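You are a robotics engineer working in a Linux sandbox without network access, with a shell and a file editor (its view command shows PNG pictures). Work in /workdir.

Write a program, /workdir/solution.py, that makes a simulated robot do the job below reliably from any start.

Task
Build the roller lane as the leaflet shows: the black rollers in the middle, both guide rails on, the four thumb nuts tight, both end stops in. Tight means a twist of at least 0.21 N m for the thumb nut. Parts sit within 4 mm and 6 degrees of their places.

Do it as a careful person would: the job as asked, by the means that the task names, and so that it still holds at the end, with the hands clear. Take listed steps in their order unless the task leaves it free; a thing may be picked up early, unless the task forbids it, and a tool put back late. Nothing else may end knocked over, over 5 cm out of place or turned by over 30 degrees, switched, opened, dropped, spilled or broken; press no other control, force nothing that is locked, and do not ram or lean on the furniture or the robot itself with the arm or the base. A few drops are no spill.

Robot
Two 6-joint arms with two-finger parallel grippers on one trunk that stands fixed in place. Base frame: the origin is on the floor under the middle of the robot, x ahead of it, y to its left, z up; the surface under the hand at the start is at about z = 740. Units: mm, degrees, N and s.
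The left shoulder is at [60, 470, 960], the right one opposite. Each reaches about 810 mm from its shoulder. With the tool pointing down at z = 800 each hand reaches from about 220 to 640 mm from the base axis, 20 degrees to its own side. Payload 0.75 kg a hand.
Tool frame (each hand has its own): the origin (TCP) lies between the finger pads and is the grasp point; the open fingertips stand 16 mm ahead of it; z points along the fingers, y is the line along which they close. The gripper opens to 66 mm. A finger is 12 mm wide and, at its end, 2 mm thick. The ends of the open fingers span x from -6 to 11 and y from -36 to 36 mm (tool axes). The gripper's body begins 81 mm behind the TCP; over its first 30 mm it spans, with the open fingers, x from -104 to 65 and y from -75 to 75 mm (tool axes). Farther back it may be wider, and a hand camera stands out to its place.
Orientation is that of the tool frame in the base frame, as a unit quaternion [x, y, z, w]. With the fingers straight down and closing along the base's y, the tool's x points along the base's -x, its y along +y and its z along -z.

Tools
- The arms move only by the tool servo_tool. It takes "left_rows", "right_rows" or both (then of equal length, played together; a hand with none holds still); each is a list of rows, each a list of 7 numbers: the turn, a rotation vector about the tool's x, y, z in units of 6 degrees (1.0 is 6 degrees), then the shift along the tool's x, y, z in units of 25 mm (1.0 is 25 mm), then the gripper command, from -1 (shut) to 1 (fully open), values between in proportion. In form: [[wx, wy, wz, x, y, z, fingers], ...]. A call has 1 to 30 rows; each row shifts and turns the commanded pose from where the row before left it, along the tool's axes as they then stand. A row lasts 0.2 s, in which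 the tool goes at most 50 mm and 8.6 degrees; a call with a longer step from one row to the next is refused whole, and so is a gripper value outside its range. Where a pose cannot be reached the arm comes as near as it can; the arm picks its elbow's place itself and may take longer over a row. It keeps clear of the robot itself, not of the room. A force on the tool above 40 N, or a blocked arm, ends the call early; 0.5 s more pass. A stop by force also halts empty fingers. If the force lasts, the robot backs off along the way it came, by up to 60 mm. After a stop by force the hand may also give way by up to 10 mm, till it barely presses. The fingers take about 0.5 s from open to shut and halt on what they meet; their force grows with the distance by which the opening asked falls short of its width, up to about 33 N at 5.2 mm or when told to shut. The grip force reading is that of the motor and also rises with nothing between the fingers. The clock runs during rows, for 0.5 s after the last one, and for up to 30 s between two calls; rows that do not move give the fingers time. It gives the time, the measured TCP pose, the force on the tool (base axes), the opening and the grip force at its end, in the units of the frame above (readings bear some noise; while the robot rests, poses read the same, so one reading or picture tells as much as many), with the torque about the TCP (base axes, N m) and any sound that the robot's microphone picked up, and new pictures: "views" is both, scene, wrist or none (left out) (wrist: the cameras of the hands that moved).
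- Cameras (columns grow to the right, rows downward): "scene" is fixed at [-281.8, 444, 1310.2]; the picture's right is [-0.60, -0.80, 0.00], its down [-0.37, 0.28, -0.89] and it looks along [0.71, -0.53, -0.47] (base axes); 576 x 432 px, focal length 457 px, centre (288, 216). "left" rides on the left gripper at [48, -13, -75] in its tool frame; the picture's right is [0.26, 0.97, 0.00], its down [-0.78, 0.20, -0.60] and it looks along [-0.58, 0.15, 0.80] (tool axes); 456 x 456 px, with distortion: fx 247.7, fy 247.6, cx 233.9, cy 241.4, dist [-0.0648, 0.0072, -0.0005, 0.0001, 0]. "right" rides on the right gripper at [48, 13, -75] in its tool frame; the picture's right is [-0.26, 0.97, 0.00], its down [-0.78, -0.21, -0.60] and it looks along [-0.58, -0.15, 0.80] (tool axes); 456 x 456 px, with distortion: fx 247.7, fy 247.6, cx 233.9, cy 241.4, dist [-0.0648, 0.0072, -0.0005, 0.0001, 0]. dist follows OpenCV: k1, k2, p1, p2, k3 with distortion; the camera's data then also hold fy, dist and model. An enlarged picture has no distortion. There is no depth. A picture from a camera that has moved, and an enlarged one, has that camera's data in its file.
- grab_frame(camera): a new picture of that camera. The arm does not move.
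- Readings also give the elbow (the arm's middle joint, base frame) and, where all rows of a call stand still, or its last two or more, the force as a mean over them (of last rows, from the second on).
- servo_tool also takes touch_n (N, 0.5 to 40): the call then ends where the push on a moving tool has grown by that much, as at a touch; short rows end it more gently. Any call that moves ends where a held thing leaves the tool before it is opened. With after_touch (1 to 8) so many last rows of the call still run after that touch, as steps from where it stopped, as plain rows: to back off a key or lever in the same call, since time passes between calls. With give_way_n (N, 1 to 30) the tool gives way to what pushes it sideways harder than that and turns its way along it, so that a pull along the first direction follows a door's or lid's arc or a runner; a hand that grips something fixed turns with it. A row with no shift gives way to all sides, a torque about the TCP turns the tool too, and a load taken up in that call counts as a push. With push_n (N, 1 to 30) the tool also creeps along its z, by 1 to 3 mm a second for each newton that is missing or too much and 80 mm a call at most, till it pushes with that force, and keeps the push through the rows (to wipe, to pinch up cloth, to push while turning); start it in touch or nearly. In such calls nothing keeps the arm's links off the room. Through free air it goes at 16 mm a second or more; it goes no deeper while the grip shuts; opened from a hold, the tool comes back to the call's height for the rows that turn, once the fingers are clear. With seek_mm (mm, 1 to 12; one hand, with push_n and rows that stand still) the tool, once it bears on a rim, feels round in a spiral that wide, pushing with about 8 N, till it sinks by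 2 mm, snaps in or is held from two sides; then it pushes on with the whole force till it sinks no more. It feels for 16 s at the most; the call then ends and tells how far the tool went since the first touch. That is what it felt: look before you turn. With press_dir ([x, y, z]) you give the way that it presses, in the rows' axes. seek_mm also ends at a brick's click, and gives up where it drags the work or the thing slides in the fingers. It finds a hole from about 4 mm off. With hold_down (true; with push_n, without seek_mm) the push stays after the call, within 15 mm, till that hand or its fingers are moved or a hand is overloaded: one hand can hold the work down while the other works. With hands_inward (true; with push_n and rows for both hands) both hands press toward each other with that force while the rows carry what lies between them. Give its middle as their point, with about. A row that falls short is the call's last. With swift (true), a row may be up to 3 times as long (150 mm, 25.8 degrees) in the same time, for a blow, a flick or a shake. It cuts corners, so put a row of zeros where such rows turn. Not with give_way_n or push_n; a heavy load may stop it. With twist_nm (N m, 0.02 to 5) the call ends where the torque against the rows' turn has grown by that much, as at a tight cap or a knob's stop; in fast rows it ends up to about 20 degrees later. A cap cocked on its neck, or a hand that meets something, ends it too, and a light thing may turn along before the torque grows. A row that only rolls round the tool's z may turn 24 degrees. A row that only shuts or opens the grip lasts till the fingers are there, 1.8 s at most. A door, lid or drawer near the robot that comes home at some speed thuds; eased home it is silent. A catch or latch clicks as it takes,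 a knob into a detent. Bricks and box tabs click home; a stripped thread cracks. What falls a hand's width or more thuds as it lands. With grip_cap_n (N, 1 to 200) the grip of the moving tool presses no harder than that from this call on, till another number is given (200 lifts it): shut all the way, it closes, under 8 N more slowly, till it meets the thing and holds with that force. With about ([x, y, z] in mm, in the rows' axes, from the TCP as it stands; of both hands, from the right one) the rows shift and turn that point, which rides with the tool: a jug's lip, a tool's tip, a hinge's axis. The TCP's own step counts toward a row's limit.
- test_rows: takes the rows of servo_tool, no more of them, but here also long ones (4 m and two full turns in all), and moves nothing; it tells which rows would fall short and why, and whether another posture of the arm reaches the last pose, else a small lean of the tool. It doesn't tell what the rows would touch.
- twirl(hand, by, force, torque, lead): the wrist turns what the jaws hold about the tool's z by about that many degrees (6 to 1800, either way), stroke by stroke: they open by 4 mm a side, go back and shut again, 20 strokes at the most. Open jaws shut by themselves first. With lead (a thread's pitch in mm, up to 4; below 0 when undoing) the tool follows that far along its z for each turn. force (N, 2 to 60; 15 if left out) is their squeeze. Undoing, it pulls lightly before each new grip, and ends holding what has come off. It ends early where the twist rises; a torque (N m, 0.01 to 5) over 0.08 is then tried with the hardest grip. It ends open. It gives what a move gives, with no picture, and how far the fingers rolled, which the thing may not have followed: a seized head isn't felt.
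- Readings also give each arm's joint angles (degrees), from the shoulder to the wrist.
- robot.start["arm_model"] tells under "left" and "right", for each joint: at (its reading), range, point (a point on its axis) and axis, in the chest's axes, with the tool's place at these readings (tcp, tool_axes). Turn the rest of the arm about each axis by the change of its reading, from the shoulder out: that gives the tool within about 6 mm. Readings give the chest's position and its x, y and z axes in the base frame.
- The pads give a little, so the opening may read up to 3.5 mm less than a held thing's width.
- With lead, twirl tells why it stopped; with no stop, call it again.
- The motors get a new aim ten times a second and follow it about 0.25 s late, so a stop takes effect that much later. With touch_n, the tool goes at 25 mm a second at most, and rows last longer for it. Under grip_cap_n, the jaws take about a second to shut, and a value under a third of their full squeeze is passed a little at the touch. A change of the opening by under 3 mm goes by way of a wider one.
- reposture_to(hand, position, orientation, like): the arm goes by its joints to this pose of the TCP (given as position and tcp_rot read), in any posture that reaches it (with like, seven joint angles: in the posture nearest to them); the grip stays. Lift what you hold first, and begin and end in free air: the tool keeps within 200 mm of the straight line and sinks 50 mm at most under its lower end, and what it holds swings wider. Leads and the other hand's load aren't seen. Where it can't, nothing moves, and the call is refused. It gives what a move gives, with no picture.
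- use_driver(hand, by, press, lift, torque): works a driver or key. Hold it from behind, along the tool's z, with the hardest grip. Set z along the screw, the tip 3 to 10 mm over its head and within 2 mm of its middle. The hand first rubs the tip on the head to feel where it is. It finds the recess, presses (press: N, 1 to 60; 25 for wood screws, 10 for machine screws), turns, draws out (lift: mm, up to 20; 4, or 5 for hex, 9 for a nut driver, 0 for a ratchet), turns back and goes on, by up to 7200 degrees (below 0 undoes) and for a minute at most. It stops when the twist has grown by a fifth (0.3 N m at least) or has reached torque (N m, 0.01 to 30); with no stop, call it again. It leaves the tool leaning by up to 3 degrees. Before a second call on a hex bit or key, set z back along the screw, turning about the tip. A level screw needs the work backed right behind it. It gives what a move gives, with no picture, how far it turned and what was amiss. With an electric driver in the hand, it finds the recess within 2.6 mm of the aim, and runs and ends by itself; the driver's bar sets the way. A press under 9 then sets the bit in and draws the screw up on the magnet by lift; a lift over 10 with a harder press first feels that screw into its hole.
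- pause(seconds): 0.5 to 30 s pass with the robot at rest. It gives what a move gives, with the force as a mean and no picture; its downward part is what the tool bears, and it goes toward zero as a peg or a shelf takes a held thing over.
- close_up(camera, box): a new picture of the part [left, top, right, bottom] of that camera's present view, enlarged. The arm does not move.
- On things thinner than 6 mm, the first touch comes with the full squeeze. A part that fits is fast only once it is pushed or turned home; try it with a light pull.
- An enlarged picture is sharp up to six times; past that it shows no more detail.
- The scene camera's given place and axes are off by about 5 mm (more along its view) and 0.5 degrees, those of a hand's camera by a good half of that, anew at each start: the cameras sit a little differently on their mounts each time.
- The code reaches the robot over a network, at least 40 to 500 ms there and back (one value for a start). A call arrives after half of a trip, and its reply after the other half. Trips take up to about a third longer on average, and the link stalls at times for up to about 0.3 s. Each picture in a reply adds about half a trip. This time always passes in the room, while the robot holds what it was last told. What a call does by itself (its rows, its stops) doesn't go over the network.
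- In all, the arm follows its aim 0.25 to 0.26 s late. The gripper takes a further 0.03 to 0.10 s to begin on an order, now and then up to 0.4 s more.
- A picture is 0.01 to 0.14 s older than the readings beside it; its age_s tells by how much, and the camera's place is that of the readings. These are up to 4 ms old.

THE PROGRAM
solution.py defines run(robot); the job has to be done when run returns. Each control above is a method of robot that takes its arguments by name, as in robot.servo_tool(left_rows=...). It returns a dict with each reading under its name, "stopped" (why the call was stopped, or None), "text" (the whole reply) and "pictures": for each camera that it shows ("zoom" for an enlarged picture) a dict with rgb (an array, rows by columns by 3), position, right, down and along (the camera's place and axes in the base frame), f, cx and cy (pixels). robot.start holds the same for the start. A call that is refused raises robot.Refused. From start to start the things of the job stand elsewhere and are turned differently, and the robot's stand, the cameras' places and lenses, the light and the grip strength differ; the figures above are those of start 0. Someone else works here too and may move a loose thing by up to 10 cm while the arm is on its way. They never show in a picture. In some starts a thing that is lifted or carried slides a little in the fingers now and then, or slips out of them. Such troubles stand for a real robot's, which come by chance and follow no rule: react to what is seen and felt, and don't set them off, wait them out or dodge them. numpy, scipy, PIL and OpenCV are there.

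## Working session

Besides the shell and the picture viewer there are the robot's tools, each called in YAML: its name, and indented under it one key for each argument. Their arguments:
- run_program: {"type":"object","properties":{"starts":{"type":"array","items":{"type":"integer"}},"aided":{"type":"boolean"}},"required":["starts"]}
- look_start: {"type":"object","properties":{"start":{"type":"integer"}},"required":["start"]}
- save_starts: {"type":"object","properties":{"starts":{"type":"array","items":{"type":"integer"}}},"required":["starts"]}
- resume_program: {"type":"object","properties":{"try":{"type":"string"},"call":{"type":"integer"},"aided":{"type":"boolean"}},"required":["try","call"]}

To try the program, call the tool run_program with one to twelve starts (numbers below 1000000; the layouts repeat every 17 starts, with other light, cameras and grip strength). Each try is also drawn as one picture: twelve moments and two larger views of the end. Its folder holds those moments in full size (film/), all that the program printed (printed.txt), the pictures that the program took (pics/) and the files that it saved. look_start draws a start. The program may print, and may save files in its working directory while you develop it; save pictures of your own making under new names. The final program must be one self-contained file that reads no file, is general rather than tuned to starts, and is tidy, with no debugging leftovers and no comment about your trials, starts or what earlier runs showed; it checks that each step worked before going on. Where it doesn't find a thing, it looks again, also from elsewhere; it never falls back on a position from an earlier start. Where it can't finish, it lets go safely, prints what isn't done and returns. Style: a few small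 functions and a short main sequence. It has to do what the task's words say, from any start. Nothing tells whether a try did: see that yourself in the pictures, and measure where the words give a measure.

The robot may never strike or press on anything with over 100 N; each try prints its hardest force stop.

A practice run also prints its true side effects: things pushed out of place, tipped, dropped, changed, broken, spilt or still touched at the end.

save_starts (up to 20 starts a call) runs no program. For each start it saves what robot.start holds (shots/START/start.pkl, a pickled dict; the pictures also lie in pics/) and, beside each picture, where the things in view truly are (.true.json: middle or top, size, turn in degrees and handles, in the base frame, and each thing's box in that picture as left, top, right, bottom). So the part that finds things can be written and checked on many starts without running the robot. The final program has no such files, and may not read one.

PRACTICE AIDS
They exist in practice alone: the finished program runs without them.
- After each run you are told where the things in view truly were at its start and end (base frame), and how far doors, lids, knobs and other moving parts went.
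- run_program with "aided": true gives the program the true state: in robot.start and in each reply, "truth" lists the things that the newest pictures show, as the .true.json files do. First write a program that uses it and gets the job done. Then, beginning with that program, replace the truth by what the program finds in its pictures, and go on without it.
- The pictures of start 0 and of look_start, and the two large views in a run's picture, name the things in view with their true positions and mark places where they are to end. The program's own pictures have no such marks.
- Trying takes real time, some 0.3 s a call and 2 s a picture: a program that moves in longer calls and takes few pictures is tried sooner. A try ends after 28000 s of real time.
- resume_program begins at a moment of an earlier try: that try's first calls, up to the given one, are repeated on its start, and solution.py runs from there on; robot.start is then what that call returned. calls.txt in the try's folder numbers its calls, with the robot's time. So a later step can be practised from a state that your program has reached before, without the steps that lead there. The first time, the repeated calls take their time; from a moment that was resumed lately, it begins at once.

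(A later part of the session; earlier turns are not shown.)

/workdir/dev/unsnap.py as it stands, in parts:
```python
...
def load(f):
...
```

run_program:
  starts: [300,301,302,303,304,305,306,307,308,309,310,311]
  aided: true

```text
start 300: the program ran to its end; ended at 1869 s after 950 calls; force stops 0; side effects: none; picture: runs/035_start300/film.png
truly, at the start (base frame, mm): short steel roller middle [328.0, 285.0, 771.0], turned -180.0 degrees; short rubber roller middle [484.0, 285.0, 771.0], turned -180.0 degrees; short rubber roller middle [562.0, 285.0, 771.0], turned -180.0 degrees; short steel roller middle [406.0, 285.0, 771.0], turned -180.0 degrees; guide rail middle [278.0, -35.0, 758.0], turned -92.0 degrees; guide rail middle [341.0, -44.0, 758.0], turned -87.0 degrees; end stop middle [502.0, -390.0, 786.0], turned 0.0 degrees; end stop middle [558.0, -390.0, 786.0], turned 0.0 degrees; thumb nut middle [381.0, -522.0, 749.0], turned -143.0 degrees; thumb nut middle [362.0, -358.0, 755.0], turned -4.0 degrees; thumb nut middle [277.0, -366.0, 749.0], turned -161.0 degrees; thumb nut middle [295.0, -253.0, 749.0], turned -42.0 degrees
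truly, at the end (base frame, mm): short steel roller middle [495.0, 63.0, 794.0], turned -90.0 degrees; short rubber roller middle [495.0, -88.0, 794.0], turned -90.0 degrees; short rubber roller middle [494.0, -12.0, 794.0], turned -90.0 degrees; short steel roller middle [494.0, -162.0, 794.0], turned -90.0 degrees; guide rail middle [406.0, -49.0, 818.0], turned -90.0 degrees; guide rail middle [585.0, -50.0, 818.0], turned -90.0 degrees; end stop middle [495.0, 140.0, 794.0], turned 90.0 degrees; end stop middle [495.0, -240.0, 794.0], turned -90.0 degrees; thumb nut middle [405.0, 100.0, 813.0], turned 137.0 degrees; thumb nut middle [405.0, -200.0, 813.0], turned -30.0 degrees; thumb nut middle [585.0, 100.0, 813.0], turned 163.0 degrees; thumb nut middle [585.0, -200.0, 813.0], turned 164.0 degrees
The roller lane is built.

start 301: the program ran to its end; ended at 1995 s after 941 calls; force stops 0; side effects: none; picture: runs/035_start301/film.png
truly, at the start (base frame, mm): short steel roller middle [278.0, 335.0, 771.0], turned 180.0 degrees; short rubber roller middle [434.0, 335.0, 771.0], turned 180.0 degrees; short rubber roller middle [512.0, 335.0, 771.0], turned 180.0 degrees; short steel roller middle [356.0, 335.0, 771.0], turned 180.0 degrees; guide rail middle [236.0, 5.0, 758.0], turned -86.0 degrees; guide rail middle [298.0, 39.0, 758.0], turned -90.0 degrees; end stop middle [452.0, -340.0, 786.0], turned 0.0 degrees; end stop middle [508.0, -340.0, 786.0], turned 0.0 degrees; thumb nut middle [281.0, -201.0, 749.0], turned 89.0 degrees; thumb nut middle [461.0, -28.0, 749.0], turned -153.0 degrees; thumb nut middle [345.0, -435.0, 749.0], turned -132.0 degrees; thumb nut middle [398.0, -210.0, 749.0], turned 89.0 degrees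; leaflet middle [716.0, -118.0, 873.0], turned -99.0 degrees
truly, at the end (base frame, mm): short steel roller middle [445.0, -112.0, 794.0], turned -90.0 degrees; short rubber roller middle [446.0, -38.0, 794.0], turned -90.0 degrees; short rubber roller middle [444.0, 37.0, 794.0], turned 90.0 degrees; short steel roller middle [445.0, 112.0, 794.0], turned 90.0 degrees; guide rail middle [356.0, -1.0, 818.0], turned -90.0 degrees; guide rail middle [535.0, -1.0, 818.0], turned -90.0 degrees; end stop middle [446.0, 189.0, 794.0], turned -90.0 degrees; end stop middle [445.0, -191.0, 794.0], turned -90.0 degrees; thumb nut middle [355.0, -150.0, 813.0], turned 122.0 degrees; thumb nut middle [535.0, 150.0, 813.0], turned 135.0 degrees; thumb nut middle [355.0, 150.0, 813.0], turned 166.0 degrees; thumb nut middle [535.0, -150.0, 813.0], turned -31.0 degrees
The roller lane is built.

start 302: the program ran to its end; ended at 1914 s after 1075 calls; force stops 0; side effects: none; picture: runs/035_start302/film.png
truly, at the start (base frame, mm): short steel roller middle [428.0, 385.0, 771.0], turned 180.0 degrees; short rubber roller middle [584.0, 385.0, 771.0], turned 180.0 degrees; short rubber roller middle [662.0, 385.0, 771.0], turned 180.0 degrees; short steel roller middle [506.0, 385.0, 771.0], turned 180.0 degrees; guide rail middle [380.0, 90.0, 758.0], turned -80.0 degrees; guide rail middle [463.0, 103.0, 758.0], turned 89.0 degrees; end stop middle [602.0, -290.0, 786.0], turned 0.0 degrees; end stop middle [658.0, -290.0, 786.0], turned 0.0 degrees; thumb nut middle [412.0, -405.0, 749.0], turned -35.0 degrees; thumb nut middle [448.0, -164.0, 749.0], turned -17.0 degrees; thumb nut middle [386.0, -159.0, 749.0], turned 87.0 degrees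; thumb nut middle [594.0, 69.0, 749.0], turned 63.0 degrees
truly, at the end (base frame, mm): short steel roller middle [593.0, -62.0, 794.0], turned 90.0 degrees; short rubber roller middle [593.0, 12.0, 794.0], turned -90.0 degrees; short rubber roller middle [595.0, 87.0, 794.0], turned -90.0 degrees; short steel roller middle [594.0, 162.0, 794.0], turned -90.0 degrees; guide rail middle [684.0, 51.0, 818.0], turned -90.0 degrees; guide rail middle [506.0, 50.0, 818.0], turned 90.0 degrees; end stop middle [597.0, 240.0, 794.0], turned 90.0 degrees; end stop middle [595.0, -139.0, 794.0], turned -90.0 degrees; thumb nut middle [505.0, 200.0, 813.0], turned -124.0 degrees; thumb nut middle [685.0, -100.0, 813.0], turned 56.0 degrees; thumb nut middle [505.0, -100.0, 813.0], turned -119.0 degrees; thumb nut middle [685.0, 200.0, 813.0], turned 79.0 degrees
The roller lane is built.

start 303: the program ran to its end; ended at 1870 s after 935 calls; force stops 0; side effects: none; picture: runs/035_start303/film.png
truly, at the start (base frame, mm): short steel roller middle [278.0, 435.0, 771.0], turned 180.0 degrees; short rubber roller middle [434.0, 435.0, 771.0], turned 180.0 degrees; short rubber roller middle [512.0, 435.0, 771.0], turned 180.0 degrees; short steel roller middle [356.0, 435.0, 771.0], turned 180.0 degrees; guide rail middle [222.0, -4.0, 758.0], turned -93.0 degrees; guide rail middle [301.0, 115.0, 758.0], turned 94.0 degrees; end stop middle [452.0, -240.0, 786.0], turned 0.0 degrees; end stop middle [508.0, -240.0, 786.0], turned 0.0 degrees; thumb nut middle [331.0, -221.0, 755.0], turned -85.0 degrees; thumb nut middle [319.0, -312.0, 749.0], turned 33.0 degrees; thumb nut middle [297.0, -102.0, 749.0], turned 50.0 degrees; thumb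 nut middle [209.0, -223.0, 749.0], turned 37.0 degrees; leaflet middle [739.0, 176.0, 873.0], turned -101.0 degrees
truly, at the end (base frame, mm): short steel roller middle [444.0, 212.0, 794.0], turned 90.0 degrees; short rubber roller middle [444.0, 62.0, 794.0], turned 90.0 degrees; short rubber roller middle [446.0, 137.0, 794.0], turned 90.0 degrees; short steel roller middle [445.0, -12.0, 794.0], turned -90.0 degrees; guide rail middle [354.0, 100.0, 818.0], turned -90.0 degrees; guide rail middle [536.0, 101.0, 818.0], turned 90.0 degrees; end stop middle [445.0, 289.0, 794.0], turned -90.0 degrees; end stop middle [445.0, -90.0, 794.0], turned -90.0 degrees; thumb nut middle [535.0, -50.0, 813.0], turned -38.0 degrees; thumb nut middle [355.0, -50.0, 813.0], turned -69.0 degrees; thumb nut middle [535.0, 250.0, 813.0], turned 87.0 degrees; thumb nut middle [355.0, 250.0, 813.0], turned 38.0 degrees
The roller lane is built.

start 304: the program ran to its end; ended at 1795 s after 997 calls; force stops 0; side effects: none; picture: runs/035_start304/film.png
truly, at the start (base frame, mm): short steel roller middle [278.0, 335.0, 771.0], turned 180.0 degrees; short rubber roller middle [434.0, 335.0, 771.0], turned 180.0 degrees; short rubber roller middle [512.0, 335.0, 771.0], turned 180.0 degrees; short steel roller middle [356.0, 335.0, 771.0], turned 180.0 degrees; guide rail middle [221.0, 53.0, 758.0], turned 90.0 degrees; guide rail middle [278.0, 9.0, 758.0], turned -92.0 degrees; end stop middle [452.0, -340.0, 786.0], turned 0.0 degrees; end stop middle [508.0, -340.0, 786.0], turned 0.0 degrees; thumb nut middle [305.0, -208.0, 749.0], turned -100.0 degrees; thumb nut middle [481.0, -81.0, 749.0], turned 3.0 degrees; thumb nut middle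 [299.0, -465.0, 749.0], turned 65.0 degrees; thumb nut middle [319.0, -311.0, 755.0], turned -97.0 degrees; leaflet middle [688.0, 118.0, 873.0], turned -86.0 degrees
truly, at the end (base frame, mm): short steel roller middle [445.0, 113.0, 794.0], turned -90.0 degrees; short rubber roller middle [447.0, -37.0, 794.0], turned -90.0 degrees; short rubber roller middle [446.0, 37.0, 794.0], turned 90.0 degrees; short steel roller middle [445.0, -112.0, 794.0], turned -90.0 degrees; guide rail middle [356.0, -1.0, 818.0], turned 90.0 degrees; guide rail middle [535.0, 0.0, 818.0], turned -90.0 degrees; end stop middle [446.0, 190.0, 794.0], turned -90.0 degrees; end stop middle [446.0, -191.0, 794.0], turned -90.0 degrees; thumb nut middle [355.0, -150.0, 813.0], turned -98.0 degrees; thumb nut middle [355.0, 150.0, 813.0], turned 50.0 degrees; thumb nut middle [535.0, 150.0, 813.0], turned -28.0 degrees; thumb nut middle [535.0, -150.0, 813.0], turned 130.0 degrees
The roller lane is built.

start 305: the program ran to its end; ended at 1935 s after 910 calls; force stops 0; side effects: none; picture: runs/035_start305/film.png
truly, at the start (base frame, mm): short steel roller middle [278.0, 335.0, 771.0], turned 180.0 degrees; short rubber roller middle [434.0, 335.0, 771.0], turned 180.0 degrees; short rubber roller middle [512.0, 335.0, 771.0], turned 180.0 degrees; short steel roller middle [356.0, 335.0, 771.0], turned 180.0 degrees; guide rail middle [214.0, -46.0, 758.0], turned -90.0 degrees; guide rail middle [269.0, 10.0, 758.0], turned -94.0 degrees; end stop middle [452.0, -340.0, 786.0], turned 0.0 degrees; end stop middle [508.0, -340.0, 786.0], turned 0.0 degrees; thumb nut middle [224.0, -379.0, 749.0], turned 150.0 degrees; thumb nut middle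 [344.0, -299.0, 755.0], turned -118.0 degrees; thumb nut middle [262.0, -196.0, 749.0], turned 25.0 degrees; thumb nut middle [290.0, -312.0, 755.0], turned 159.0 degrees; leaflet middle [692.0, 8.0, 873.0], turned -85.0 degrees
truly, at the end (base frame, mm): short steel roller middle [446.0, -112.0, 794.0], turned -90.0 degrees; short rubber roller middle [445.0, -38.0, 794.0], turned -90.0 degrees; short rubber roller middle [446.0, 38.0, 794.0], turned -90.0 degrees; short steel roller middle [445.0, 112.0, 794.0], turned 90.0 degrees; guide rail middle [354.0, 0.0, 818.0], turned -90.0 degrees; guide rail middle [536.0, 0.0, 818.0], turned -90.0 degrees; end stop middle [445.0, 190.0, 794.0], turned -90.0 degrees; end stop middle [446.0, -190.0, 794.0], turned -90.0 degrees; thumb nut middle [355.0, 150.0, 813.0], turned 31.0 degrees; thumb nut middle [355.0, -150.0, 813.0], turned 112.0 degrees; thumb nut middle [535.0, 150.0, 813.0], turned -142.0 degrees; thumb nut middle [535.0, -150.0, 813.0], turned 15.0 degrees
The roller lane is built.

start 306: the program ran to its end; ended at 2249 s after 997 calls; force stops 0; side effects: none; picture: runs/035_start306/film.png
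truly, at the start (base frame, mm): short steel roller middle [328.0, 285.0, 771.0], turned -180.0 degrees; short rubber roller middle [484.0, 285.0, 771.0], turned -180.0 degrees; short rubber roller middle [562.0, 285.0, 771.0], turned -180.0 degrees; short steel roller middle [406.0, 285.0, 771.0], turned -180.0 degrees; guide rail middle [264.0, -154.0, 758.0], turned -90.0 degrees; guide rail middle [347.0, -10.0, 758.0], turned -93.0 degrees; end stop middle [502.0, -390.0, 786.0], turned 0.0 degrees; end stop middle [558.0, -390.0, 786.0], turned 0.0 degrees; thumb nut middle [350.0, -248.0, 749.0], turned 61.0 degrees; thumb nut middle [345.0, -313.0, 755.0], turned -93.0 degrees; thumb nut middle [347.0, -362.0, 755.0], turned -176.0 degrees; thumb nut middle [289.0, -458.0, 749.0], turned -155.0 degrees
truly, at the end (base frame, mm): short steel roller middle [493.0, 62.0, 794.0], turned 90.0 degrees; short rubber roller middle [495.0, -88.0, 794.0], turned -90.0 degrees; short rubber roller middle [497.0, -12.0, 794.0], turned -90.0 degrees; short steel roller middle [494.0, -162.0, 794.0], turned -90.0 degrees; guide rail middle [405.0, -49.0, 818.0], turned -90.0 degrees; guide rail middle [585.0, -51.0, 818.0], turned -90.0 degrees; end stop middle [496.0, 139.0, 794.0], turned 90.0 degrees; end stop middle [496.0, -240.0, 794.0], turned -90.0 degrees; thumb nut middle [405.0, 100.0, 813.0], turned 129.0 degrees; thumb nut middle [405.0, -200.0, 813.0], turned -126.0 degrees; thumb nut middle [585.0, -200.0, 813.0], turned -118.0 degrees; thumb nut middle [585.0, 100.0, 813.0], turned 49.0 degrees
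The roller lane is built.

start 307: the program ran to its end; ended at 2026 s after 1147 calls; force stops 0; side effects: none; picture: runs/035_start307/film.png
truly, at the start (base frame, mm): short steel roller middle [428.0, 285.0, 771.0], turned 180.0 degrees; short rubber roller middle [584.0, 285.0, 771.0], turned 180.0 degrees; short rubber roller middle [662.0, 285.0, 771.0], turned 180.0 degrees; short steel roller middle [506.0, 285.0, 771.0], turned 180.0 degrees; guide rail middle [383.0, -40.0, 758.0], turned -93.0 degrees; guide rail middle [453.0, -74.0, 758.0], turned -87.0 degrees; end stop middle [602.0, -390.0, 786.0], turned 0.0 degrees; end stop middle [658.0, -390.0, 786.0], turned 0.0 degrees; thumb nut middle [384.0, -428.0, 749.0], turned 161.0 degrees; thumb nut middle [401.0, -523.0, 749.0], turned -93.0 degrees; thumb nut middle [373.0, -269.0, 749.0], turned -75.0 degrees; thumb nut middle [454.0, -281.0, 749.0], turned -3.0 degrees
truly, at the end (base frame, mm): short steel roller middle [594.0, 62.0, 794.0], turned -90.0 degrees; short rubber roller middle [594.0, -88.0, 794.0], turned 90.0 degrees; short rubber roller middle [597.0, -12.0, 794.0], turned -90.0 degrees; short steel roller middle [594.0, -163.0, 794.0], turned 90.0 degrees; guide rail middle [685.0, -49.0, 818.0], turned -90.0 degrees; guide rail middle [505.0, -51.0, 818.0], turned -90.0 degrees; end stop middle [595.0, 140.0, 794.0], turned 90.0 degrees; end stop middle [596.0, -240.0, 794.0], turned -90.0 degrees; thumb nut middle [685.0, 100.0, 813.0], turned -97.0 degrees; thumb nut middle [505.0, -200.0, 813.0], turned -122.0 degrees; thumb nut middle [685.0, -200.0, 813.0], turned 146.0 degrees; thumb nut middle [505.0, 100.0, 813.0], turned -6.0 degrees
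The roller lane is built.

start 308: the program ran to its end; ended at 1801 s after 1023 calls; force stops 0; side effects: none; picture: runs/035_start308/film.png
truly, at the start (base frame, mm): short steel roller middle [378.0, 235.0, 771.0], turned 180.0 degrees; short rubber roller middle [534.0, 235.0, 771.0], turned 180.0 degrees; short rubber roller middle [612.0, 235.0, 771.0], turned 180.0 degrees; short steel roller middle [456.0, 235.0, 771.0], turned 180.0 degrees; guide rail middle [311.0, -87.0, 758.0], turned -91.0 degrees; guide rail middle [398.0, -148.0, 758.0], turned -89.0 degrees; end stop middle [552.0, -440.0, 786.0], turned 0.0 degrees; end stop middle [608.0, -440.0, 786.0], turned 0.0 degrees; thumb nut middle [318.0, -468.0, 749.0], turned 94.0 degrees; thumb nut middle [404.0, -392.0, 755.0], turned -155.0 degrees; thumb nut middle [476.0, -508.0, 749.0], turned -67.0 degrees; thumb nut middle [306.0, -339.0, 749.0], turned 67.0 degrees
truly, at the end (base frame, mm): short steel roller middle [545.0, 13.0, 794.0], turned -90.0 degrees; short rubber roller middle [545.0, -138.0, 794.0], turned -90.0 degrees; short rubber roller middle [546.0, -62.0, 794.0], turned -90.0 degrees; short steel roller middle [544.0, -212.0, 794.0], turned -90.0 degrees; guide rail middle [455.0, -99.0, 818.0], turned -90.0 degrees; guide rail middle [634.0, -101.0, 818.0], turned -90.0 degrees; end stop middle [547.0, 90.0, 794.0], turned 90.0 degrees; end stop middle [545.0, -290.0, 794.0], turned -90.0 degrees; thumb nut middle [635.0, -250.0, 813.0], turned -43.0 degrees; thumb nut middle [635.0, 50.0, 813.0], turned -111.0 degrees; thumb nut middle [455.0, -250.0, 813.0], turned -157.0 degrees; thumb nut middle [455.0, 50.0, 813.0], turned -58.0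 degrees
The roller lane is built.

start 309: the program ran to its end; ended at 1887 s after 1039 calls; force stops 0; side effects: none; picture: runs/035_start309/film.png
truly, at the start (base frame, mm): short steel roller middle [428.0, 285.0, 771.0], turned 180.0 degrees; short rubber roller middle [584.0, 285.0, 771.0], turned 180.0 degrees; short rubber roller middle [662.0, 285.0, 771.0], turned 180.0 degrees; short steel roller middle [506.0, 285.0, 771.0], turned 180.0 degrees; guide rail middle [375.0, -9.0, 758.0], turned -88.0 degrees; guide rail middle [438.0, -40.0, 758.0], turned -90.0 degrees; end stop middle [602.0, -390.0, 786.0], turned 0.0 degrees; end stop middle [658.0, -390.0, 786.0], turned 0.0 degrees; thumb nut middle [427.0, -429.0, 750.0], turned 72.0 degrees; thumb nut middle [387.0, -487.0, 749.0], turned 6.0 degrees; thumb nut middle [367.0, -393.0, 749.0], turned 129.0 degrees; thumb nut middle [371.0, -229.0, 749.0], turned -174.0 degrees
truly, at the end (base frame, mm): short steel roller middle [594.0, 62.0, 794.0], turned -90.0 degrees; short rubber roller middle [595.0, -87.0, 794.0], turned 90.0 degrees; short rubber roller middle [596.0, -12.0, 794.0], turned -90.0 degrees; short steel roller middle [594.0, -163.0, 794.0], turned 90.0 degrees; guide rail middle [685.0, -50.0, 818.0], turned -90.0 degrees; guide rail middle [506.0, -51.0, 818.0], turned -90.0 degrees; end stop middle [595.0, 140.0, 794.0], turned 90.0 degrees; end stop middle [594.0, -240.0, 794.0], turned -90.0 degrees; thumb nut middle [685.0, -200.0, 813.0], turned -52.0 degrees; thumb nut middle [505.0, -200.0, 813.0], turned -54.0 degrees; thumb nut middle [685.0, 100.0, 813.0], turned 81.0 degrees; thumb nut middle [505.0, 100.0, 813.0], turned 66.0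 degrees
The roller lane is built.

start 310: the program ran to its end; ended at 1795 s after 999 calls; force stops 0; side effects: none; picture: runs/035_start310/film.png
truly, at the start (base frame, mm): short steel roller middle [378.0, 285.0, 771.0], turned 180.0 degrees; short rubber roller middle [534.0, 285.0, 771.0], turned 180.0 degrees; short rubber roller middle [612.0, 285.0, 771.0], turned 180.0 degrees; short steel roller middle [456.0, 285.0, 771.0], turned 180.0 degrees; guide rail middle [324.0, -13.0, 758.0], turned -86.0 degrees; guide rail middle [402.0, -10.0, 758.0], turned -89.0 degrees; end stop middle [552.0, -390.0, 786.0], turned 0.0 degrees; end stop middle [608.0, -390.0, 786.0], turned 0.0 degrees; thumb nut middle [346.0, -221.0, 749.0], turned 175.0 degrees; thumb nut middle [445.0, -506.0, 749.0], turned -55.0 degrees; thumb nut middle [309.0, -378.0, 749.0], turned 74.0 degrees; thumb nut middle [415.0, -353.0, 755.0], turned 119.0 degrees
truly, at the end (base frame, mm): short steel roller middle [547.0, 62.0, 794.0], turned -90.0 degrees; short rubber roller middle [545.0, -87.0, 794.0], turned -90.0 degrees; short rubber roller middle [547.0, -13.0, 794.0], turned -90.0 degrees; short steel roller middle [544.0, -163.0, 794.0], turned -90.0 degrees; guide rail middle [636.0, -51.0, 818.0], turned -90.0 degrees; guide rail middle [455.0, -50.0, 818.0], turned -90.0 degrees; end stop middle [546.0, 139.0, 794.0], turned 90.0 degrees; end stop middle [545.0, -240.0, 794.0], turned 90.0 degrees; thumb nut middle [455.0, 100.0, 813.0], turned -95.0 degrees; thumb nut middle [635.0, -200.0, 813.0], turned 35.0 degrees; thumb nut middle [455.0, -200.0, 813.0], turned 132.0 degrees; thumb nut middle [635.0, 100.0, 813.0], turned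 -129.0 degrees
The roller lane is built.

start 311: the program ran to its end; ended at 1918 s after 1001 calls; force stops 0; side effects: none; picture: runs/035_start311/film.png
truly, at the start (base frame, mm): short steel roller middle [328.0, 235.0, 771.0], turned -180.0 degrees; short rubber roller middle [484.0, 235.0, 771.0], turned -180.0 degrees; short rubber roller middle [562.0, 235.0, 771.0], turned -180.0 degrees; short steel roller middle [406.0, 235.0, 771.0], turned -180.0 degrees; guide rail middle [281.0, -141.0, 758.0], turned -86.0 degrees; guide rail middle [355.0, -110.0, 758.0], turned -93.0 degrees; end stop middle [502.0, -440.0, 786.0], turned 0.0 degrees; end stop middle [558.0, -440.0, 786.0], turned 0.0 degrees; thumb nut middle [378.0, -323.0, 749.0], turned -118.0 degrees; thumb nut middle [266.0, -349.0, 749.0], turned -108.0 degrees; thumb nut middle [381.0, -422.0, 755.0], turned 160.0 degrees; thumb nut middle [354.0, -515.0, 749.0], turned 23.0 degrees; leaflet middle [735.0, -223.0, 873.0], turned -97.0 degrees
truly, at the end (base frame, mm): short steel roller middle [495.0, 12.0, 794.0], turned -90.0 degrees; short rubber roller middle [495.0, -137.0, 794.0], turned -90.0 degrees; short rubber roller middle [496.0, -62.0, 794.0], turned -90.0 degrees; short steel roller middle [493.0, -213.0, 794.0], turned -90.0 degrees; guide rail middle [585.0, -100.0, 818.0], turned 90.0 degrees; guide rail middle [405.0, -99.0, 818.0], turned -90.0 degrees; end stop middle [495.0, 90.0, 794.0], turned 90.0 degrees; end stop middle [495.0, -290.0, 794.0], turned -90.0 degrees; thumb nut middle [585.0, 50.0, 813.0], turned -63.0 degrees; thumb nut middle [405.0, -250.0, 813.0], turned 81.0 degrees; thumb nut middle [585.0, -250.0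, 813.0], turned -117.0 degrees; thumb nut middle [405.0, 50.0, 813.0], turned -43.0 degrees
The roller lane is built.
```

```bash
cd /workdir && for d in runs/035_*; do echo "== $d"; grep -E "TROUBLE|STOP|REACH|END|CRASH|denied|TEXT" $d/trace.txt | cut -c1-170 | head -12; done; cat runs/035_start300/printed.txt | head
```

```text
== runs/035_start300
denied nut [ 381.1  -532.76  738.76] 0.00 100
TROUBLE things are not where they were call 696
END calls 950 cpu 124.08 MB 323
== runs/035_start301
END calls 941 cpu 124.88 MB 239
== runs/035_start302
END calls 1075 cpu 112.92 MB 249
== runs/035_start303
END calls 935 cpu 112.82 MB 239
== runs/035_start304
   REACH 286 servo_tool [left hand out of reach, approached as far as the arm can: row 5 (row 5: the arm would meet the robot's body; short by 6.0 mm and 0.0 degrees)]
   TEXT 286 [left hand out of reach, approached as far as the arm can: row 5 (row 5: the arm would meet the robot's body; short by 6.0 mm and 0.0 degrees)]
TROUBLE the left hand was stopped call 288
   REACH 292 servo_tool [left hand out of reach, approached as far as the arm can: row 5 (row 5: the arm would meet the robot's body; short by 5.0 mm and 0.0 degrees)]
   TEXT 292 [left hand out of reach, approached as far as the arm can: row 5 (row 5: the arm would meet the robot's body; short by 5.0 mm and 0.0 degrees)]
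TROUBLE the left hand was stopped call 294
END calls 997 cpu 118.86 MB 239
== runs/035_start305
END calls 910 cpu 110.19 MB 239
== runs/035_start306
TROUBLE a steel has left its place call 230
END calls 997 cpu 123.47 MB 239
== runs/035_start307
TROUBLE the fingers do not get down to the nut call 845
END calls 1147 cpu 137.61 MB 239
== runs/035_start308
END calls 1023 cpu 103.95 MB 249
== runs/035_start309
END calls 1039 cpu 99.69 MB 245
== runs/035_start310
END calls 999 cpu 109.77 MB 245
== runs/035_start311
denied nut [ 371.47 -405.89  744.37] 0.00 107
TROUBLE things are not where they were call 337
END calls 1001 cpu 142.05 MB 323
The roller lane is built.
```

```bash
cd /workdir && for d in runs/035_start30{0,1,6}; do echo "== $d"; grep -E "halts|HEIGHT|WRENCH" $d/trace.txt | cut -c1-130; done
```

```text
== runs/035_start300
WRENCH right 185 130 0.00 call 351
HEIGHT 7.20 [err [ 0.57 -0.09 -0.4 ] true [  90. -150.   81.] -169.00 0]
   halts 40.00 [0.03 0.04 -0.01 0.04 0.00 0.04]
   halts 0.00 [0.15 0.13 0.20 0.26 0.22 0.35]
   halts 0.00 [0.21 0.29 0.48 0.54 0.41 0.22]
HEIGHT 0.39 [err [ 0.23 -0.16  0.79] true [  90. -150.   73.] 164.00 0]
WRENCH right 35 130 0.00 call 461
HEIGHT 6.83 [err [ 0.17 -0.15 -0.77] true [ -90. -150.   81.] -4.00 0]
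   halts 40.00 [0.03 0.04 0.05 0.06 0.00 0.04]
   halts 0.00 [0.08 0.05 0.01 0.02 0.05 0.08]
   halts 0.00 [0.08 0.04 0.05 0.00 0.08 0.11]
   halts 0.00 [0.22 0.08 0.30 0.40 0.48 0.53]
   halts 0.00 [0.32 0.42 0.40 0.26 0.24 0.50]
HEIGHT -0.76 [err [ 0.01 -0.04 -0.36] true [ -90. -150.   73.] -30.00 0]
WRENCH left 25 125 35.00 call 616
HEIGHT 7.74 [err [0.1  0.18 0.14] true [ 90. 150.  81.] -163.00 0]
   halts 40.00 [0.07 0.00 -0.03 0.04 0.05 0.05]
   halts 0.00 [0.50 0.60 0.51 0.39 0.30 0.36]
   halts 0.00 [0.19 0.39 0.62 0.44 0.31 0.44]
HEIGHT 0.14 [err [0.13 0.03 0.54] true [ 90. 150.  73.] 163.00 0]
WRENCH left 0 130 0.00 call 741
HEIGHT 7.89 [err [-0.06 -0.04  0.29] true [-90. 150.  81.] 166.00 0]
   halts 40.00 [0.03 0.03 0.08 0.05 0.09 0.02]
   halts 0.00 [0.36 0.49 0.48 0.43 0.27 0.28]
   halts 0.00 [0.25 0.26 0.50 0.36 0.18 0.27]
HEIGHT 0.24 [err [-0.05 -0.31  0.64] true [-90. 150.  73.] 137.00 0]
== runs/035_start301
WRENCH right 175 130 0.00 call 351
HEIGHT 7.68 [err [ 0.19 -0.02  0.08] true [  90. -150.   81.] -2.00 0]
   halts 40.00 [0.01 -0.02 0.02 0.02 0.00 0.01]
   halts 0.00 [0.21 0.25 0.38 0.52 0.46 0.34]
   halts 0.00 [0.36 0.34 0.22 0.36 0.47 0.35]
HEIGHT 0.16 [err [-0.05 -0.26  0.56] true [  90. -150.   73.] -31.00 0]
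WRENCH right 45 130 0.00 call 463
HEIGHT 7.62 [err [ 0.22 -0.13  0.02] true [ -90. -150.   81.] 149.00 0]
   halts 40.00 [0.03 0.02 -0.02 0.02 0.04 0.00]
   halts 0.00 [0.21 0.53 0.43 0.42 0.28 0.26]
   halts 0.00 [0.21 0.29 0.49 0.44 0.26 0.29]
HEIGHT -0.00 [err [-0.01 -0.06  0.4 ] true [ -90. -150.   73.] 122.00 0]
WRENCH left 310 130 0.00 call 615
HEIGHT 7.41 [err [ 0.03  0.26 -0.19] true [ 90. 150.  81.] 164.00 0]
   halts 40.00 [0.03 0.00 0.01 0.08 0.02 0.07]
   halts 0.00 [0.42 0.32 0.14 0.44 0.46 0.21]
   halts 0.00 [0.48 0.31 0.17 0.40 0.54 0.22]
HEIGHT -0.23 [err [0.04 0.16 0.17] true [ 90. 150.  73.] 135.00 0]
WRENCH left 0 130 0.00 call 732
HEIGHT 7.31 [err [ 0.16 -0.04 -0.29] true [-90. 150.  81.] -165.00 0]
   halts 40.00 [0.04 0.00 0.03 -0.01 -0.04 0.07]
   halts 0.00 [0.31 0.41 0.51 0.39 0.26 0.26]
   halts 0.00 [0.24 0.24 0.55 0.40 0.30 0.19]
HEIGHT -0.25 [err [ 0.23 -0.05  0.15] true [-90. 150.  73.] 166.00 0]
== runs/035_start306
WRENCH right 180 130 0.00 call 380
HEIGHT 7.59 [err [ 0.16 -0.13 -0.01] true [  90. -150.   81.] -85.00 0]
   halts 40.00 [0.03 0.01 0.04 0.02 0.05 0.03]
   halts 0.00 [0.41 0.23 0.25 0.52 0.56 0.40]
   halts 0.00 [0.50 0.41 0.30 0.40 0.59 0.45]
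HEIGHT 0.12 [err [-0.02 -0.22  0.52] true [  90. -150.   73.] -118.00 0]
WRENCH right 110 130 0.00 call 493
HEIGHT 7.69 [err [ 0.01 -0.07  0.09] true [ -90. -150.   81.] -92.00 0]
   halts 40.00 [-0.03 0.03 0.00 0.08 0.02 0.05]
   halts 0.00 [0.48 0.43 0.25 0.49 0.48 0.40]
   halts 0.00 [0.53 0.36 0.27 0.46 0.53 0.45]
HEIGHT 0.16 [err [-0.01 -0.2   0.56] true [ -90. -150.   73.] -126.00 0]
WRENCH left 25 120 35.00 call 661
HEIGHT 7.14 [err [ 0.46  0.31 -0.46] true [ 90. 150.  81.] 86.00 0]
   halts 40.00 [0.03 0.01 -0.02 0.00 0.03 0.03]
   halts 0.00 [0.42 0.72 0.47 0.36 0.22 0.57]
   halts 0.00 [0.20 0.61 0.51 0.41 0.27 0.55]
HEIGHT -0.29 [err [0.19 0.3  0.11] true [ 90. 150.  73.] 49.00 0]
WRENCH left 0 130 0.00 call 776
HEIGHT 7.63 [err [ 0.09 -0.18  0.03] true [-90. 150.  81.] 166.00 0]
   halts 40.00 [0.05 -0.02 0.05 -0.02 0.05 0.00]
   halts 0.00 [0.31 0.53 0.63 0.75 0.59 0.62]
   halts 0.00 [0.45 0.34 0.36 0.57 0.42 0.35]
HEIGHT 0.05 [err [0.03 0.02 0.45] true [-90. 150.  73.] 129.00 0]
```

```bash
cd /workdir && f(){ awk -v a=$2 -v b=$3 '/call [0-9]+$/{n=$NF} n>=a && n<=b' runs/035_start$1/trace.txt | grep -vE "^   down|^travel|candidate|^   know|lengthw|stroke" | cut -c1-220; }; echo 306; f 306 170 262; echo; echo 307; f 307 800 850; echo 304; f 304 270 300; grep -h REVIEW runs/035_*/trace.txt | awk '{print}' | sort -t'[' -k4,4 | head -12
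```

```text
306
MOVE left steel [330.67 285.95 771.  ] -> steel roller 4 [  0.  112.5  54.5] cost 0.15 grip 5.00 -15.00 tilt 0.00 call 184
sight steel [ 0.37  0.17 -0.3  -0.03 -0.21  0.04] [0.79 177] [err [-0.17  0.37 -0.3 ] true [-167.  335.   31.] -180.00 90]
sight steel [ 0.37 -0.06  0.44  0.04  0.13 -0.05] [0.78 181] [err [-0.11  0.74  0.14] true [-167.  335.   31.] -180.00 90]
gripped steel [ 0.04  0.06  0.34 -0.29 -0.08  0.01] 48.90
locate steel [ 0.21  1.12 -0.42  0.83 -0.06 -0.  ] [[0.89 173] [0.83 151] [0.73 77]]
in hand [err [-0.04 -0.38  0.05] true [ -1. 110.  95.] -147.00 90]
locate steel [1.93 0.59 0.05 1.13 0.02 0.07] [[0.70 184] [0.94 94] [0.86 77]]
PLACED steel roller 4 [0.71 -0.92 0] [err [ 0.07 -0.09  0.55] true [ -2. 112.  54.] 90.00 90]
REVIEW steel roller 1 [[0.71 -0.58 0] [0.85 113]]
REVIEW black roller 2 [[0.71 -0.74 0] [0.91 121]]
REVIEW black roller 3 [[0.61 -1.18 0] [0.87 122]]
REVIEW steel roller 4 [[0.25 2.12 0] [0.78 111]]
TROUBLE a steel has left its place call 230
REVIEW steel roller 1 [[0.57 0.09 0] [0.72 103]]
REVIEW black roller 2 [[0.03 -0.95 0] [0.64 83]]
REVIEW black roller 3 [[0.79 -0.62 0] [0.70 69]]
REVIEW steel roller 4 [[1.44 0.52 0] [0.79 66]]
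MOVE right rail [349.77  -9.24 739.85] -> far guide rail [90.  0. 60.] cost 1.52 grip -34.51 40.00 tilt 0.00 call 243
sight rail [-0.32 -0.25 -0.13 -0.1  -0.22 -0.03] [1.00 103] [err [-0.09  0.23 -0.28] true [-148.   40.   18.] -93.00 0]
sight rail [-0.49 -0.15 -0.13  0.   -0.02  0.  ] [0.98 111] [err [-0.21  0.73 -0.41] true [-148.   40.   18.] -93.00 0]
gripped rail [ 0.64 -1.06  0.75  0.23  0.06 -0.06] 5.20
locate rail [-0.58 -0.29 -0.09  1.26 -0.22 -0.12] [[0.99 87] [0.88 172] [0.94 147]]
in hand [err [ 0.29 -0.    0.48] true [ 92.  -4. 115.] -90.00 0]
locate rail [-0.77 -0.71 -0.61  0.09  0.01  0.1 ] [[0.96 100] [0.99 102] [0.88 94]]
PLACED far guide rail [1.24 -1.61 0.09] [err [ 0.74  0.24 -0.61] true [90. -1. 78.] -90.00 0]

307
MOVE right nut [ 457.33 -269.46  738.92] -> table [-210.   52.    0.] cost 2.73 grip 2.50 0.00 tilt 0.00 call 826
sight nut [ 0.69 -0.7  -0.28  0.09  0.12 -0.21] [1.00 91] [err [ 0.28  0.53 -0.96] true [-141. -231.    9.] -3.00 0]
sight nut [-0.08 -0.09  0.47  0.04  0.12  0.02] [0.96 114] [err [ 0.17  0.53 -0.49] true [-141. -231.    9.] -3.00 0]
TROUBLE the fingers do not get down to the nut call 845
MOVE right nut [ 456.98 -270.4   739.11] -> table [-210.  104.    0.] cost 2.78 grip -0.17 15.00 tilt 0.00 call 847
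sight nut [-0.04 -0.    0.11 -0.02 -0.1   0.01] [1.00 95] [err [ 0.14  0.58 -0.38] true [-141. -231.    9.] -3.00 0]
sight nut [ 0.03 -0.11  0.4  -0.09 -0.06 -0.06] [0.97 108] [err [0.08 0.51 0.02] true [-141. -231.    9.] -3.00 0]
gripped nut [-0.42 -0.93  0.45 -0.19 -0.08 -0.03] 26.80
locate nut [-1.06  0.14  1.5   0.56  0.26  0.03] [[0.84 86] [0.00 0] [1.00 37]]
in hand [err [-1.13 -0.21  1.41] true [-211.  103.   32.] -35.00 1]
locate nut [ 2.04  0.16  1.09  1.24 -0.08 -0.03] [[0.88 105] [0.85 40] [0.93 107]]
PLACED table [2.05 0.09 1.25] [err [-0.22 -0.02  1.49] true [-208.  105.    9.] -35.00 0]
304
MOVE left rail [225.71  60.08 740.31] -> near guide rail [-90.   0.  60.] cost 1.59 grip 2.50 0.00 tilt 0.00 call 278
sight rail [-0.01  0.35  0.48  0.01  0.12  0.07] [1.00 156] [err [0.2  0.12 0.78] true [-224.   53.   18.] 90.00 0]
   REACH 286 servo_tool [left hand out of reach, approached as far as the arm can: row 5 (row 5: the arm would meet the robot's body; short by 6.0 mm and 0.0 degrees)]
   TEXT 286 [left hand out of reach, approached as far as the arm can: row 5 (row 5: the arm would meet the robot's body; short by 6.0 mm and 0.0 degrees)]
TROUBLE the left hand was stopped call 288
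MOVE left rail [226.08  60.08 740.78] -> near guide rail [-90.   0.  60.] cost 1.48 grip 2.50 0.00 tilt 0.00 call 288
sight rail [0.03 0.08 0.27 0.01 0.03 0.  ] [1.00 158] [err [0.29 0.08 1.05] true [-224.   53.   18.] 90.00 0]
   REACH 292 servo_tool [left hand out of reach, approached as far as the arm can: row 5 (row 5: the arm would meet the robot's body; short by 5.0 mm and 0.0 degrees)]
   TEXT 292 [left hand out of reach, approached as far as the arm can: row 5 (row 5: the arm would meet the robot's body; short by 5.0 mm and 0.0 degrees)]
TROUBLE the left hand was stopped call 294
MOVE right rail [226.17  60.05 741.05] -> near guide rail [-90.   0.  60.] cost 1.74 grip 2.50 0.00 tilt 0.00 call 294
sight rail [ 0.7   0.05 -0.01  0.01 -0.35  0.02] [1.00 156] [err [ 0.34 -0.51  1.04] true [-224.   53.   18.] 90.00 0]
sight rail [-0.57 -0.27 -0.33  0.07  0.15 -0.04] [0.99 162] [err [0.04 0.02 0.71] true [-224.   53.   18.] 90.00 0]
gripped rail [ 0.61 -1.71 -0.79  0.41  0.18 -0.04] 5.30
locate rail [ 1.13 -0.21  0.09 -0.01  0.19  0.04] [[0.82 90] [0.83 95] [0.00 0]]
in hand [err [-0.06  1.14 -0.81] true [-88.   0. 118.] 90.00 0]
locate rail [-1.24 -0.34  1.5  -0.58  0.59 -0.44] [[0.37 71] [0.90 153] [0.75 52]]
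PLACED near guide rail [1.96 0.50 0.83] [err [-0.85 -0.06  1.5 ] true [-89.  -1.  78.] 90.00 0]
REVIEW far guide rail [[1.15 -1.06 0.46] [0.82 85]]
REVIEW near guide rail [[1.20 0.16 0.46] [0.85 179]]
REVIEW far guide rail [[3.03 -0.59 0.17] [0.59 66]]
REVIEW black roller 3 [[0.47 -0.65 0] [0.61 64]]
REVIEW black roller 2 [[0.03 -0.95 0] [0.64 83]]
REVIEW black roller 2 [[0.93 -0.75 0] [0.66 77]]
REVIEW far guide rail [[1.26 -1.49 0.15] [0.68 88]]
REVIEW black roller 3 [[0.79 -0.62 0] [0.70 69]]
REVIEW far guide rail [[1.54 -1.44 0.28] [0.71 80]]
REVIEW steel roller 1 [[0.57 0.09 0] [0.72 103]]
REVIEW steel roller 4 [[1.03 -0.12 0] [0.74 108]]
REVIEW far guide rail [[1.14 -1.10 0.45] [0.75 72]]
REVIEW far guide rail [[1.71 -1.32 0.22] [0.75 88]]
REVIEW steel roller 4 [[0.25 2.12 0] [0.78 111]]
```

```bash
cd /workdir && python3 - <<'E'
import pickle,numpy as np
np.set_printoptions(precision=2,suppress=True,linewidth=190)
L=pickle.load(open('runs/035_start307/log.pkl','rb'))
for l in L:
    if 830<=l['n']<=866:
        a=l['right']; print(l['n'],l['tool'][:6],a['rows'],'pos',a['pose'][:3,3],'q-t',a['q']-a['target'],'c-q',a['c']-a['q'],'F',a['F'],'op',a['op'])
print(a['q'])
E
grep -n "MOVE" runs/035_start307/trace.txt | cut -c1-170
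```

```text
831 servo_ 12 pos [ 457.35 -267.02  826.59] q-t [ 0.05 -0.18  0.18  0.19  0.15  0.18] c-q [ 0.1  -0.18 -0.81 -0.05 -0.42 -0.32] F [-8.4 -4.1  1.3] op 65.9
833 servo_ 5 pos [ 458.79 -269.03  790.88] q-t [-0.06 -0.45  0.32 -0.13 -0.23 -0.13] c-q [-0.09  0.08 -0.3   0.27 -0.03 -0.01] F [1.6 2.2 4.1] op 40.3
834 servo_ 1 pos [ 457.85 -269.26  788.68] q-t [-0.22 -0.21  0.39  0.43 -0.29 -0.22] c-q [ 0.11 -0.05 -0.28 -0.2  -0.21  0.44] F [-1.3 -0.1  2.1] op 40.3
836 servo_ 5 pos [ 459.   -269.16  766.3 ] q-t [-0.22 -0.18  0.05  0.23 -0.01 -0.04] c-q [ 0.1  -0.09  0.07  0.01 -0.51 -0.02] F [2.1 1.7 3.5] op 40.3
837 servo_ 1 pos [ 457.39 -267.25  761.22] q-t [ 0.14 -0.24  0.46  0.09 -0.58  0.06] c-q [ 0.17 -0.   -0.22  0.07 -0.11 -0.18] F [2.9 0.4 3.4] op 40.3
838 servo_ 1 pos [ 457.38 -269.54  759.77] q-t [-0.11  0.03  0.29  0.04 -0.23 -0.21] c-q [ 0.02 -0.23 -0.8  -0.22  0.06  0.04] F [-8.5 -3.6  2.2] op 40.3
839 servo_ 1 pos [ 457.67 -269.73  759.87] q-t [-0.1   0.04  0.25 -0.11 -0.2  -0.1 ] c-q [ 0.37 -0.26 -0.93 -0.06  0.13  0.03] F [-7.1 -3.1  2.4] op 40.3
840 servo_ 1 pos [ 457.57 -267.92  760.07] q-t [ 0.06  0.11  0.05  0.05 -0.06 -0.14] c-q [ 0.27 -0.36 -0.89  0.13  0.08  0.41] F [-8.1 -4.5  0.2] op 40.3
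841 servo_ 1 pos [ 459.49 -267.25  761.11] q-t [-0.02  0.15 -0.3   0.22  0.02 -0.19] c-q [ 0.01 -0.44 -0.62 -0.07  0.09  0.54] F [-9.5 -3.7  2.6] op 40.3
842 servo_ 1 pos [ 457.38 -269.84  759.57] q-t [-0.19  0.1   0.21  0.19 -0.09  0.02] c-q [ 0.18 -0.42 -0.38 -0.41  0.35  0.4 ] F [2.6 1.9 1.4] op 40.3
843 servo_ 1 pos [ 456.84 -268.88  759.74] q-t [ 0.05  0.17  0.02 -0.13  0.25  0.06] c-q [ 0.35 -0.53 -1.03 -0.17  0.09  0.01] F [-2.8 -2.4 -0.1] op 40.3
844 servo_ 1 pos [ 457.44 -268.39  760.06] q-t [ 0.07  0.12  0.03 -0.12  0.05 -0.28] c-q [ 0.3  -0.52 -1.17 -0.14  0.26  0.35] F [-7.8 -3.8  1. ] op 40.3
845 servo_ 1 pos [ 459.56 -266.62  764.85] q-t [ 0.03 -0.45 -0.06  0.26  0.04  0.35] c-q [-0.   -2.1  -1.16 -0.18  0.31  0.2 ] F [ 0.7  0.9 -3.8] op 40.3
846 servo_ 2 pos [ 460.16 -266.74  765.27] q-t [-0.05 -0.1   0.08  0.01 -0.22 -0.06] c-q [ 0.05 -1.33 -0.38 -0.02  0.17  0.06] F [ 1.9  0.9 -2.4] op 52.0
847 servo_ 6 pos [ 459.62 -267.75  802.32] q-t [-0.16 -0.37  0.2   0.21  0.18 -0.37] c-q [ 0.01 -2.08 -0.83 -0.22 -0.01  0.37] F [-1.  -1.6 -4.2] op 52.0
848 repost 0 pos [ 463.31 -266.29  807.21] q-t [-0.05 -0.37 -0.46  0.06  0.04  0.01] c-q [ 0.07 -1.71 -0.37 -0.28 -0.05  0.36] F [4.5 3.  0.7] op 52.0
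850 servo_ 5 pos [ 458.67 -270.54  829.36] q-t [ 0.1  -0.09 -0.34 -0.56  0.25  0.41] c-q [-0.25 -2.19  0.37  0.7  -0.52 -0.56] F [ 9.   3.9 -2.1] op 66.0
852 servo_ 5 pos [ 458.83 -270.74  792.82] q-t [-0.09 -0.2  -0.18 -0.12  0.1   0.18] c-q [ 0.24 -0.13  0.21  0.25 -0.37 -0.32] F [2.1 1.3 2.5] op 39.8
853 servo_ 1 pos [ 457.85 -270.76  791.  ] q-t [-0.03 -0.07  0.07  0.03 -0.27 -0.12] c-q [ 0.26 -0.18  0.15  0.15 -0.13 -0.08] F [3.1 0.8 3.1] op 39.8
855 servo_ 5 pos [ 455.54 -270.18  766.39] q-t [ 0.13 -0.05  0.27  0.04 -0.21  0.16] c-q [ 0.09 -0.21 -0.05  0.14 -0.18 -0.36] F [ 0.9 -0.6  2.6] op 39.8
856 servo_ 1 pos [ 456.25 -269.4   762.38] q-t [ 0.25  0.07  0.02 -0.26 -0.13  0.28] c-q [-0.4  -0.33 -0.57  0.42 -0.24 -0.59] F [-8.5 -1.8  3.2] op 39.8
857 servo_ 1 pos [ 457.14 -270.59  762.68] q-t [ 0.07  0.09 -0.15 -0.42  0.1   0.68] c-q [-0.36 -0.39 -0.43  0.62  0.06 -1.03] F [-8.7 -3.5  2.5] op 39.8
858 servo_ 2 pos [ 457.99 -270.58  762.67] q-t [-0.15  0.21 -0.31  0.31  0.25 -0.42] c-q [-0.15 -0.5  -0.27 -0.11 -0.09  0.08] F [-3.3 -0.4  3. ] op 26.8
859 servo_ 7 pos [ 458.63 -272.45  799.72] q-t [-0.35 -0.18 -0.08  0.13  0.13 -0.39] c-q [ 0.05 -2.11 -0.52 -0.22  0.04  0.33] F [ 1.   0.  -5.8] op 26.8
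862 servo_ 23 pos [386.83  62.73 785.37] q-t [ 0.06 -0.43  0.76 -0.12 -0.07 -0.17] c-q [ 0.09 -0.14 -1.41 -0.02  0.24  0.31] F [ -8.5 -14.9   1.2] op 26.8
864 servo_ 0 pos [386.91  63.53 785.57] q-t [ 0.12 -0.28  0.46 -0.23  0.03  0.03] c-q [ 0.03 -0.28 -1.11  0.09  0.14  0.11] F [-5.7 -9.7  1.4] op 26.8
[ 60.55  58.82  48.19 -10.03  61.93  37.02]
38:MOVE left steel [508.86 295.04 771.  ] -> hand [-162.86   39.86  165.  ] cost 2.38 grip -18.86 36.00 tilt 0.00 call 28
45:MOVE right steel [437.64  -0.38 907.56] -> steel roller 1 [   0.  -112.5   54.5] cost 2.01 grip -16.78 24.00 tilt 0.00 call 44
71:MOVE left black [586.86 295.04 771.  ] -> hand [-162.86   39.86  165.  ] cost 3.21 grip -18.86 36.00 tilt 0.00 call 98
78:MOVE right black [435.47  -0.07 906.63] -> black roller 2 [  0.  -37.5  54.5] cost 2.73 grip -16.78 24.00 tilt 8.00 call 114
101:MOVE left black [664.86 295.04 771.  ] -> black roller 3 [ 0.  37.5 54.5] cost 3.52 grip -1.78 24.00 tilt 40.00 call 160
128:MOVE left steel [430.86 295.04 771.  ] -> steel roller 4 [  0.  112.5  54.5] cost 1.02 grip -1.78 24.00 tilt 24.00 call 202
157:MOVE right rail [385.41 -29.41 740.93] -> far guide rail [90.  0. 60.] cost 14.22 grip -94.51 40.00 tilt 22.00 call 247
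185:MOVE right rail [457.42 -63.02 739.48] -> near guide rail [-90.   0.  60.] cost 0.89 grip -0.17 15.00 tilt 0.00 call 288
214:MOVE right nut [ 375.54 -258.63  739.74] -> far right thumb nut [  90. -150.   64.] cost 0.34 grip -3.69 35.00 tilt 0.00 call 336
277:MOVE right nut [ 404.05 -513.79  739.34] -> near right thumb nut [ -90. -150.   64.] cost 0.05 grip 2.50 0.00 tilt 0.00 call 468
337:MOVE right nut [ 386.79 -418.09  739.48] -> table [-210.   52.    0.] cost 3.63 grip 2.50 0.00 tilt 0.00 call 605
360:MOVE left nut [388.21  12.72 741.74] -> far left thumb nut [ 90. 150.  64.] cost 1.06 grip -4.83 42.00 tilt 0.00 call 651
446:MOVE right nut [ 457.33 -269.46  738.92] -> table [-210.   52.    0.] cost 2.73 grip 2.50 0.00 tilt 0.00 call 826
452:MOVE right nut [ 456.98 -270.4   739.11] -> table [-210.  104.    0.] cost 2.78 grip -0.17 15.00 tilt 0.00 call 847
478:MOVE left nut [389.54  65.2  741.09] -> near left thumb nut [-90. 150.  64.] cost 0.04 grip 2.50 0.00 tilt 0.00 call 888
531:MOVE right stop [ 604.86 -379.96  745.  ] -> hand [-162.86   39.86   99.  ] cost 2.25 grip -33.86 36.00 tilt 0.00 call 998
538:MOVE left stop [434.83  -0.77 840.51] -> left end stop [  0.  190.   12.5] cost 0.25 grip 35.00 -15.00 tilt 0.00 call 1015
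578:MOVE right stop [ 660.86 -379.96  745.  ] -> right end stop [   0.  -190.    12.5] cost 2.70 grip 5.00 -15.00 tilt 0.00 call 1081
```

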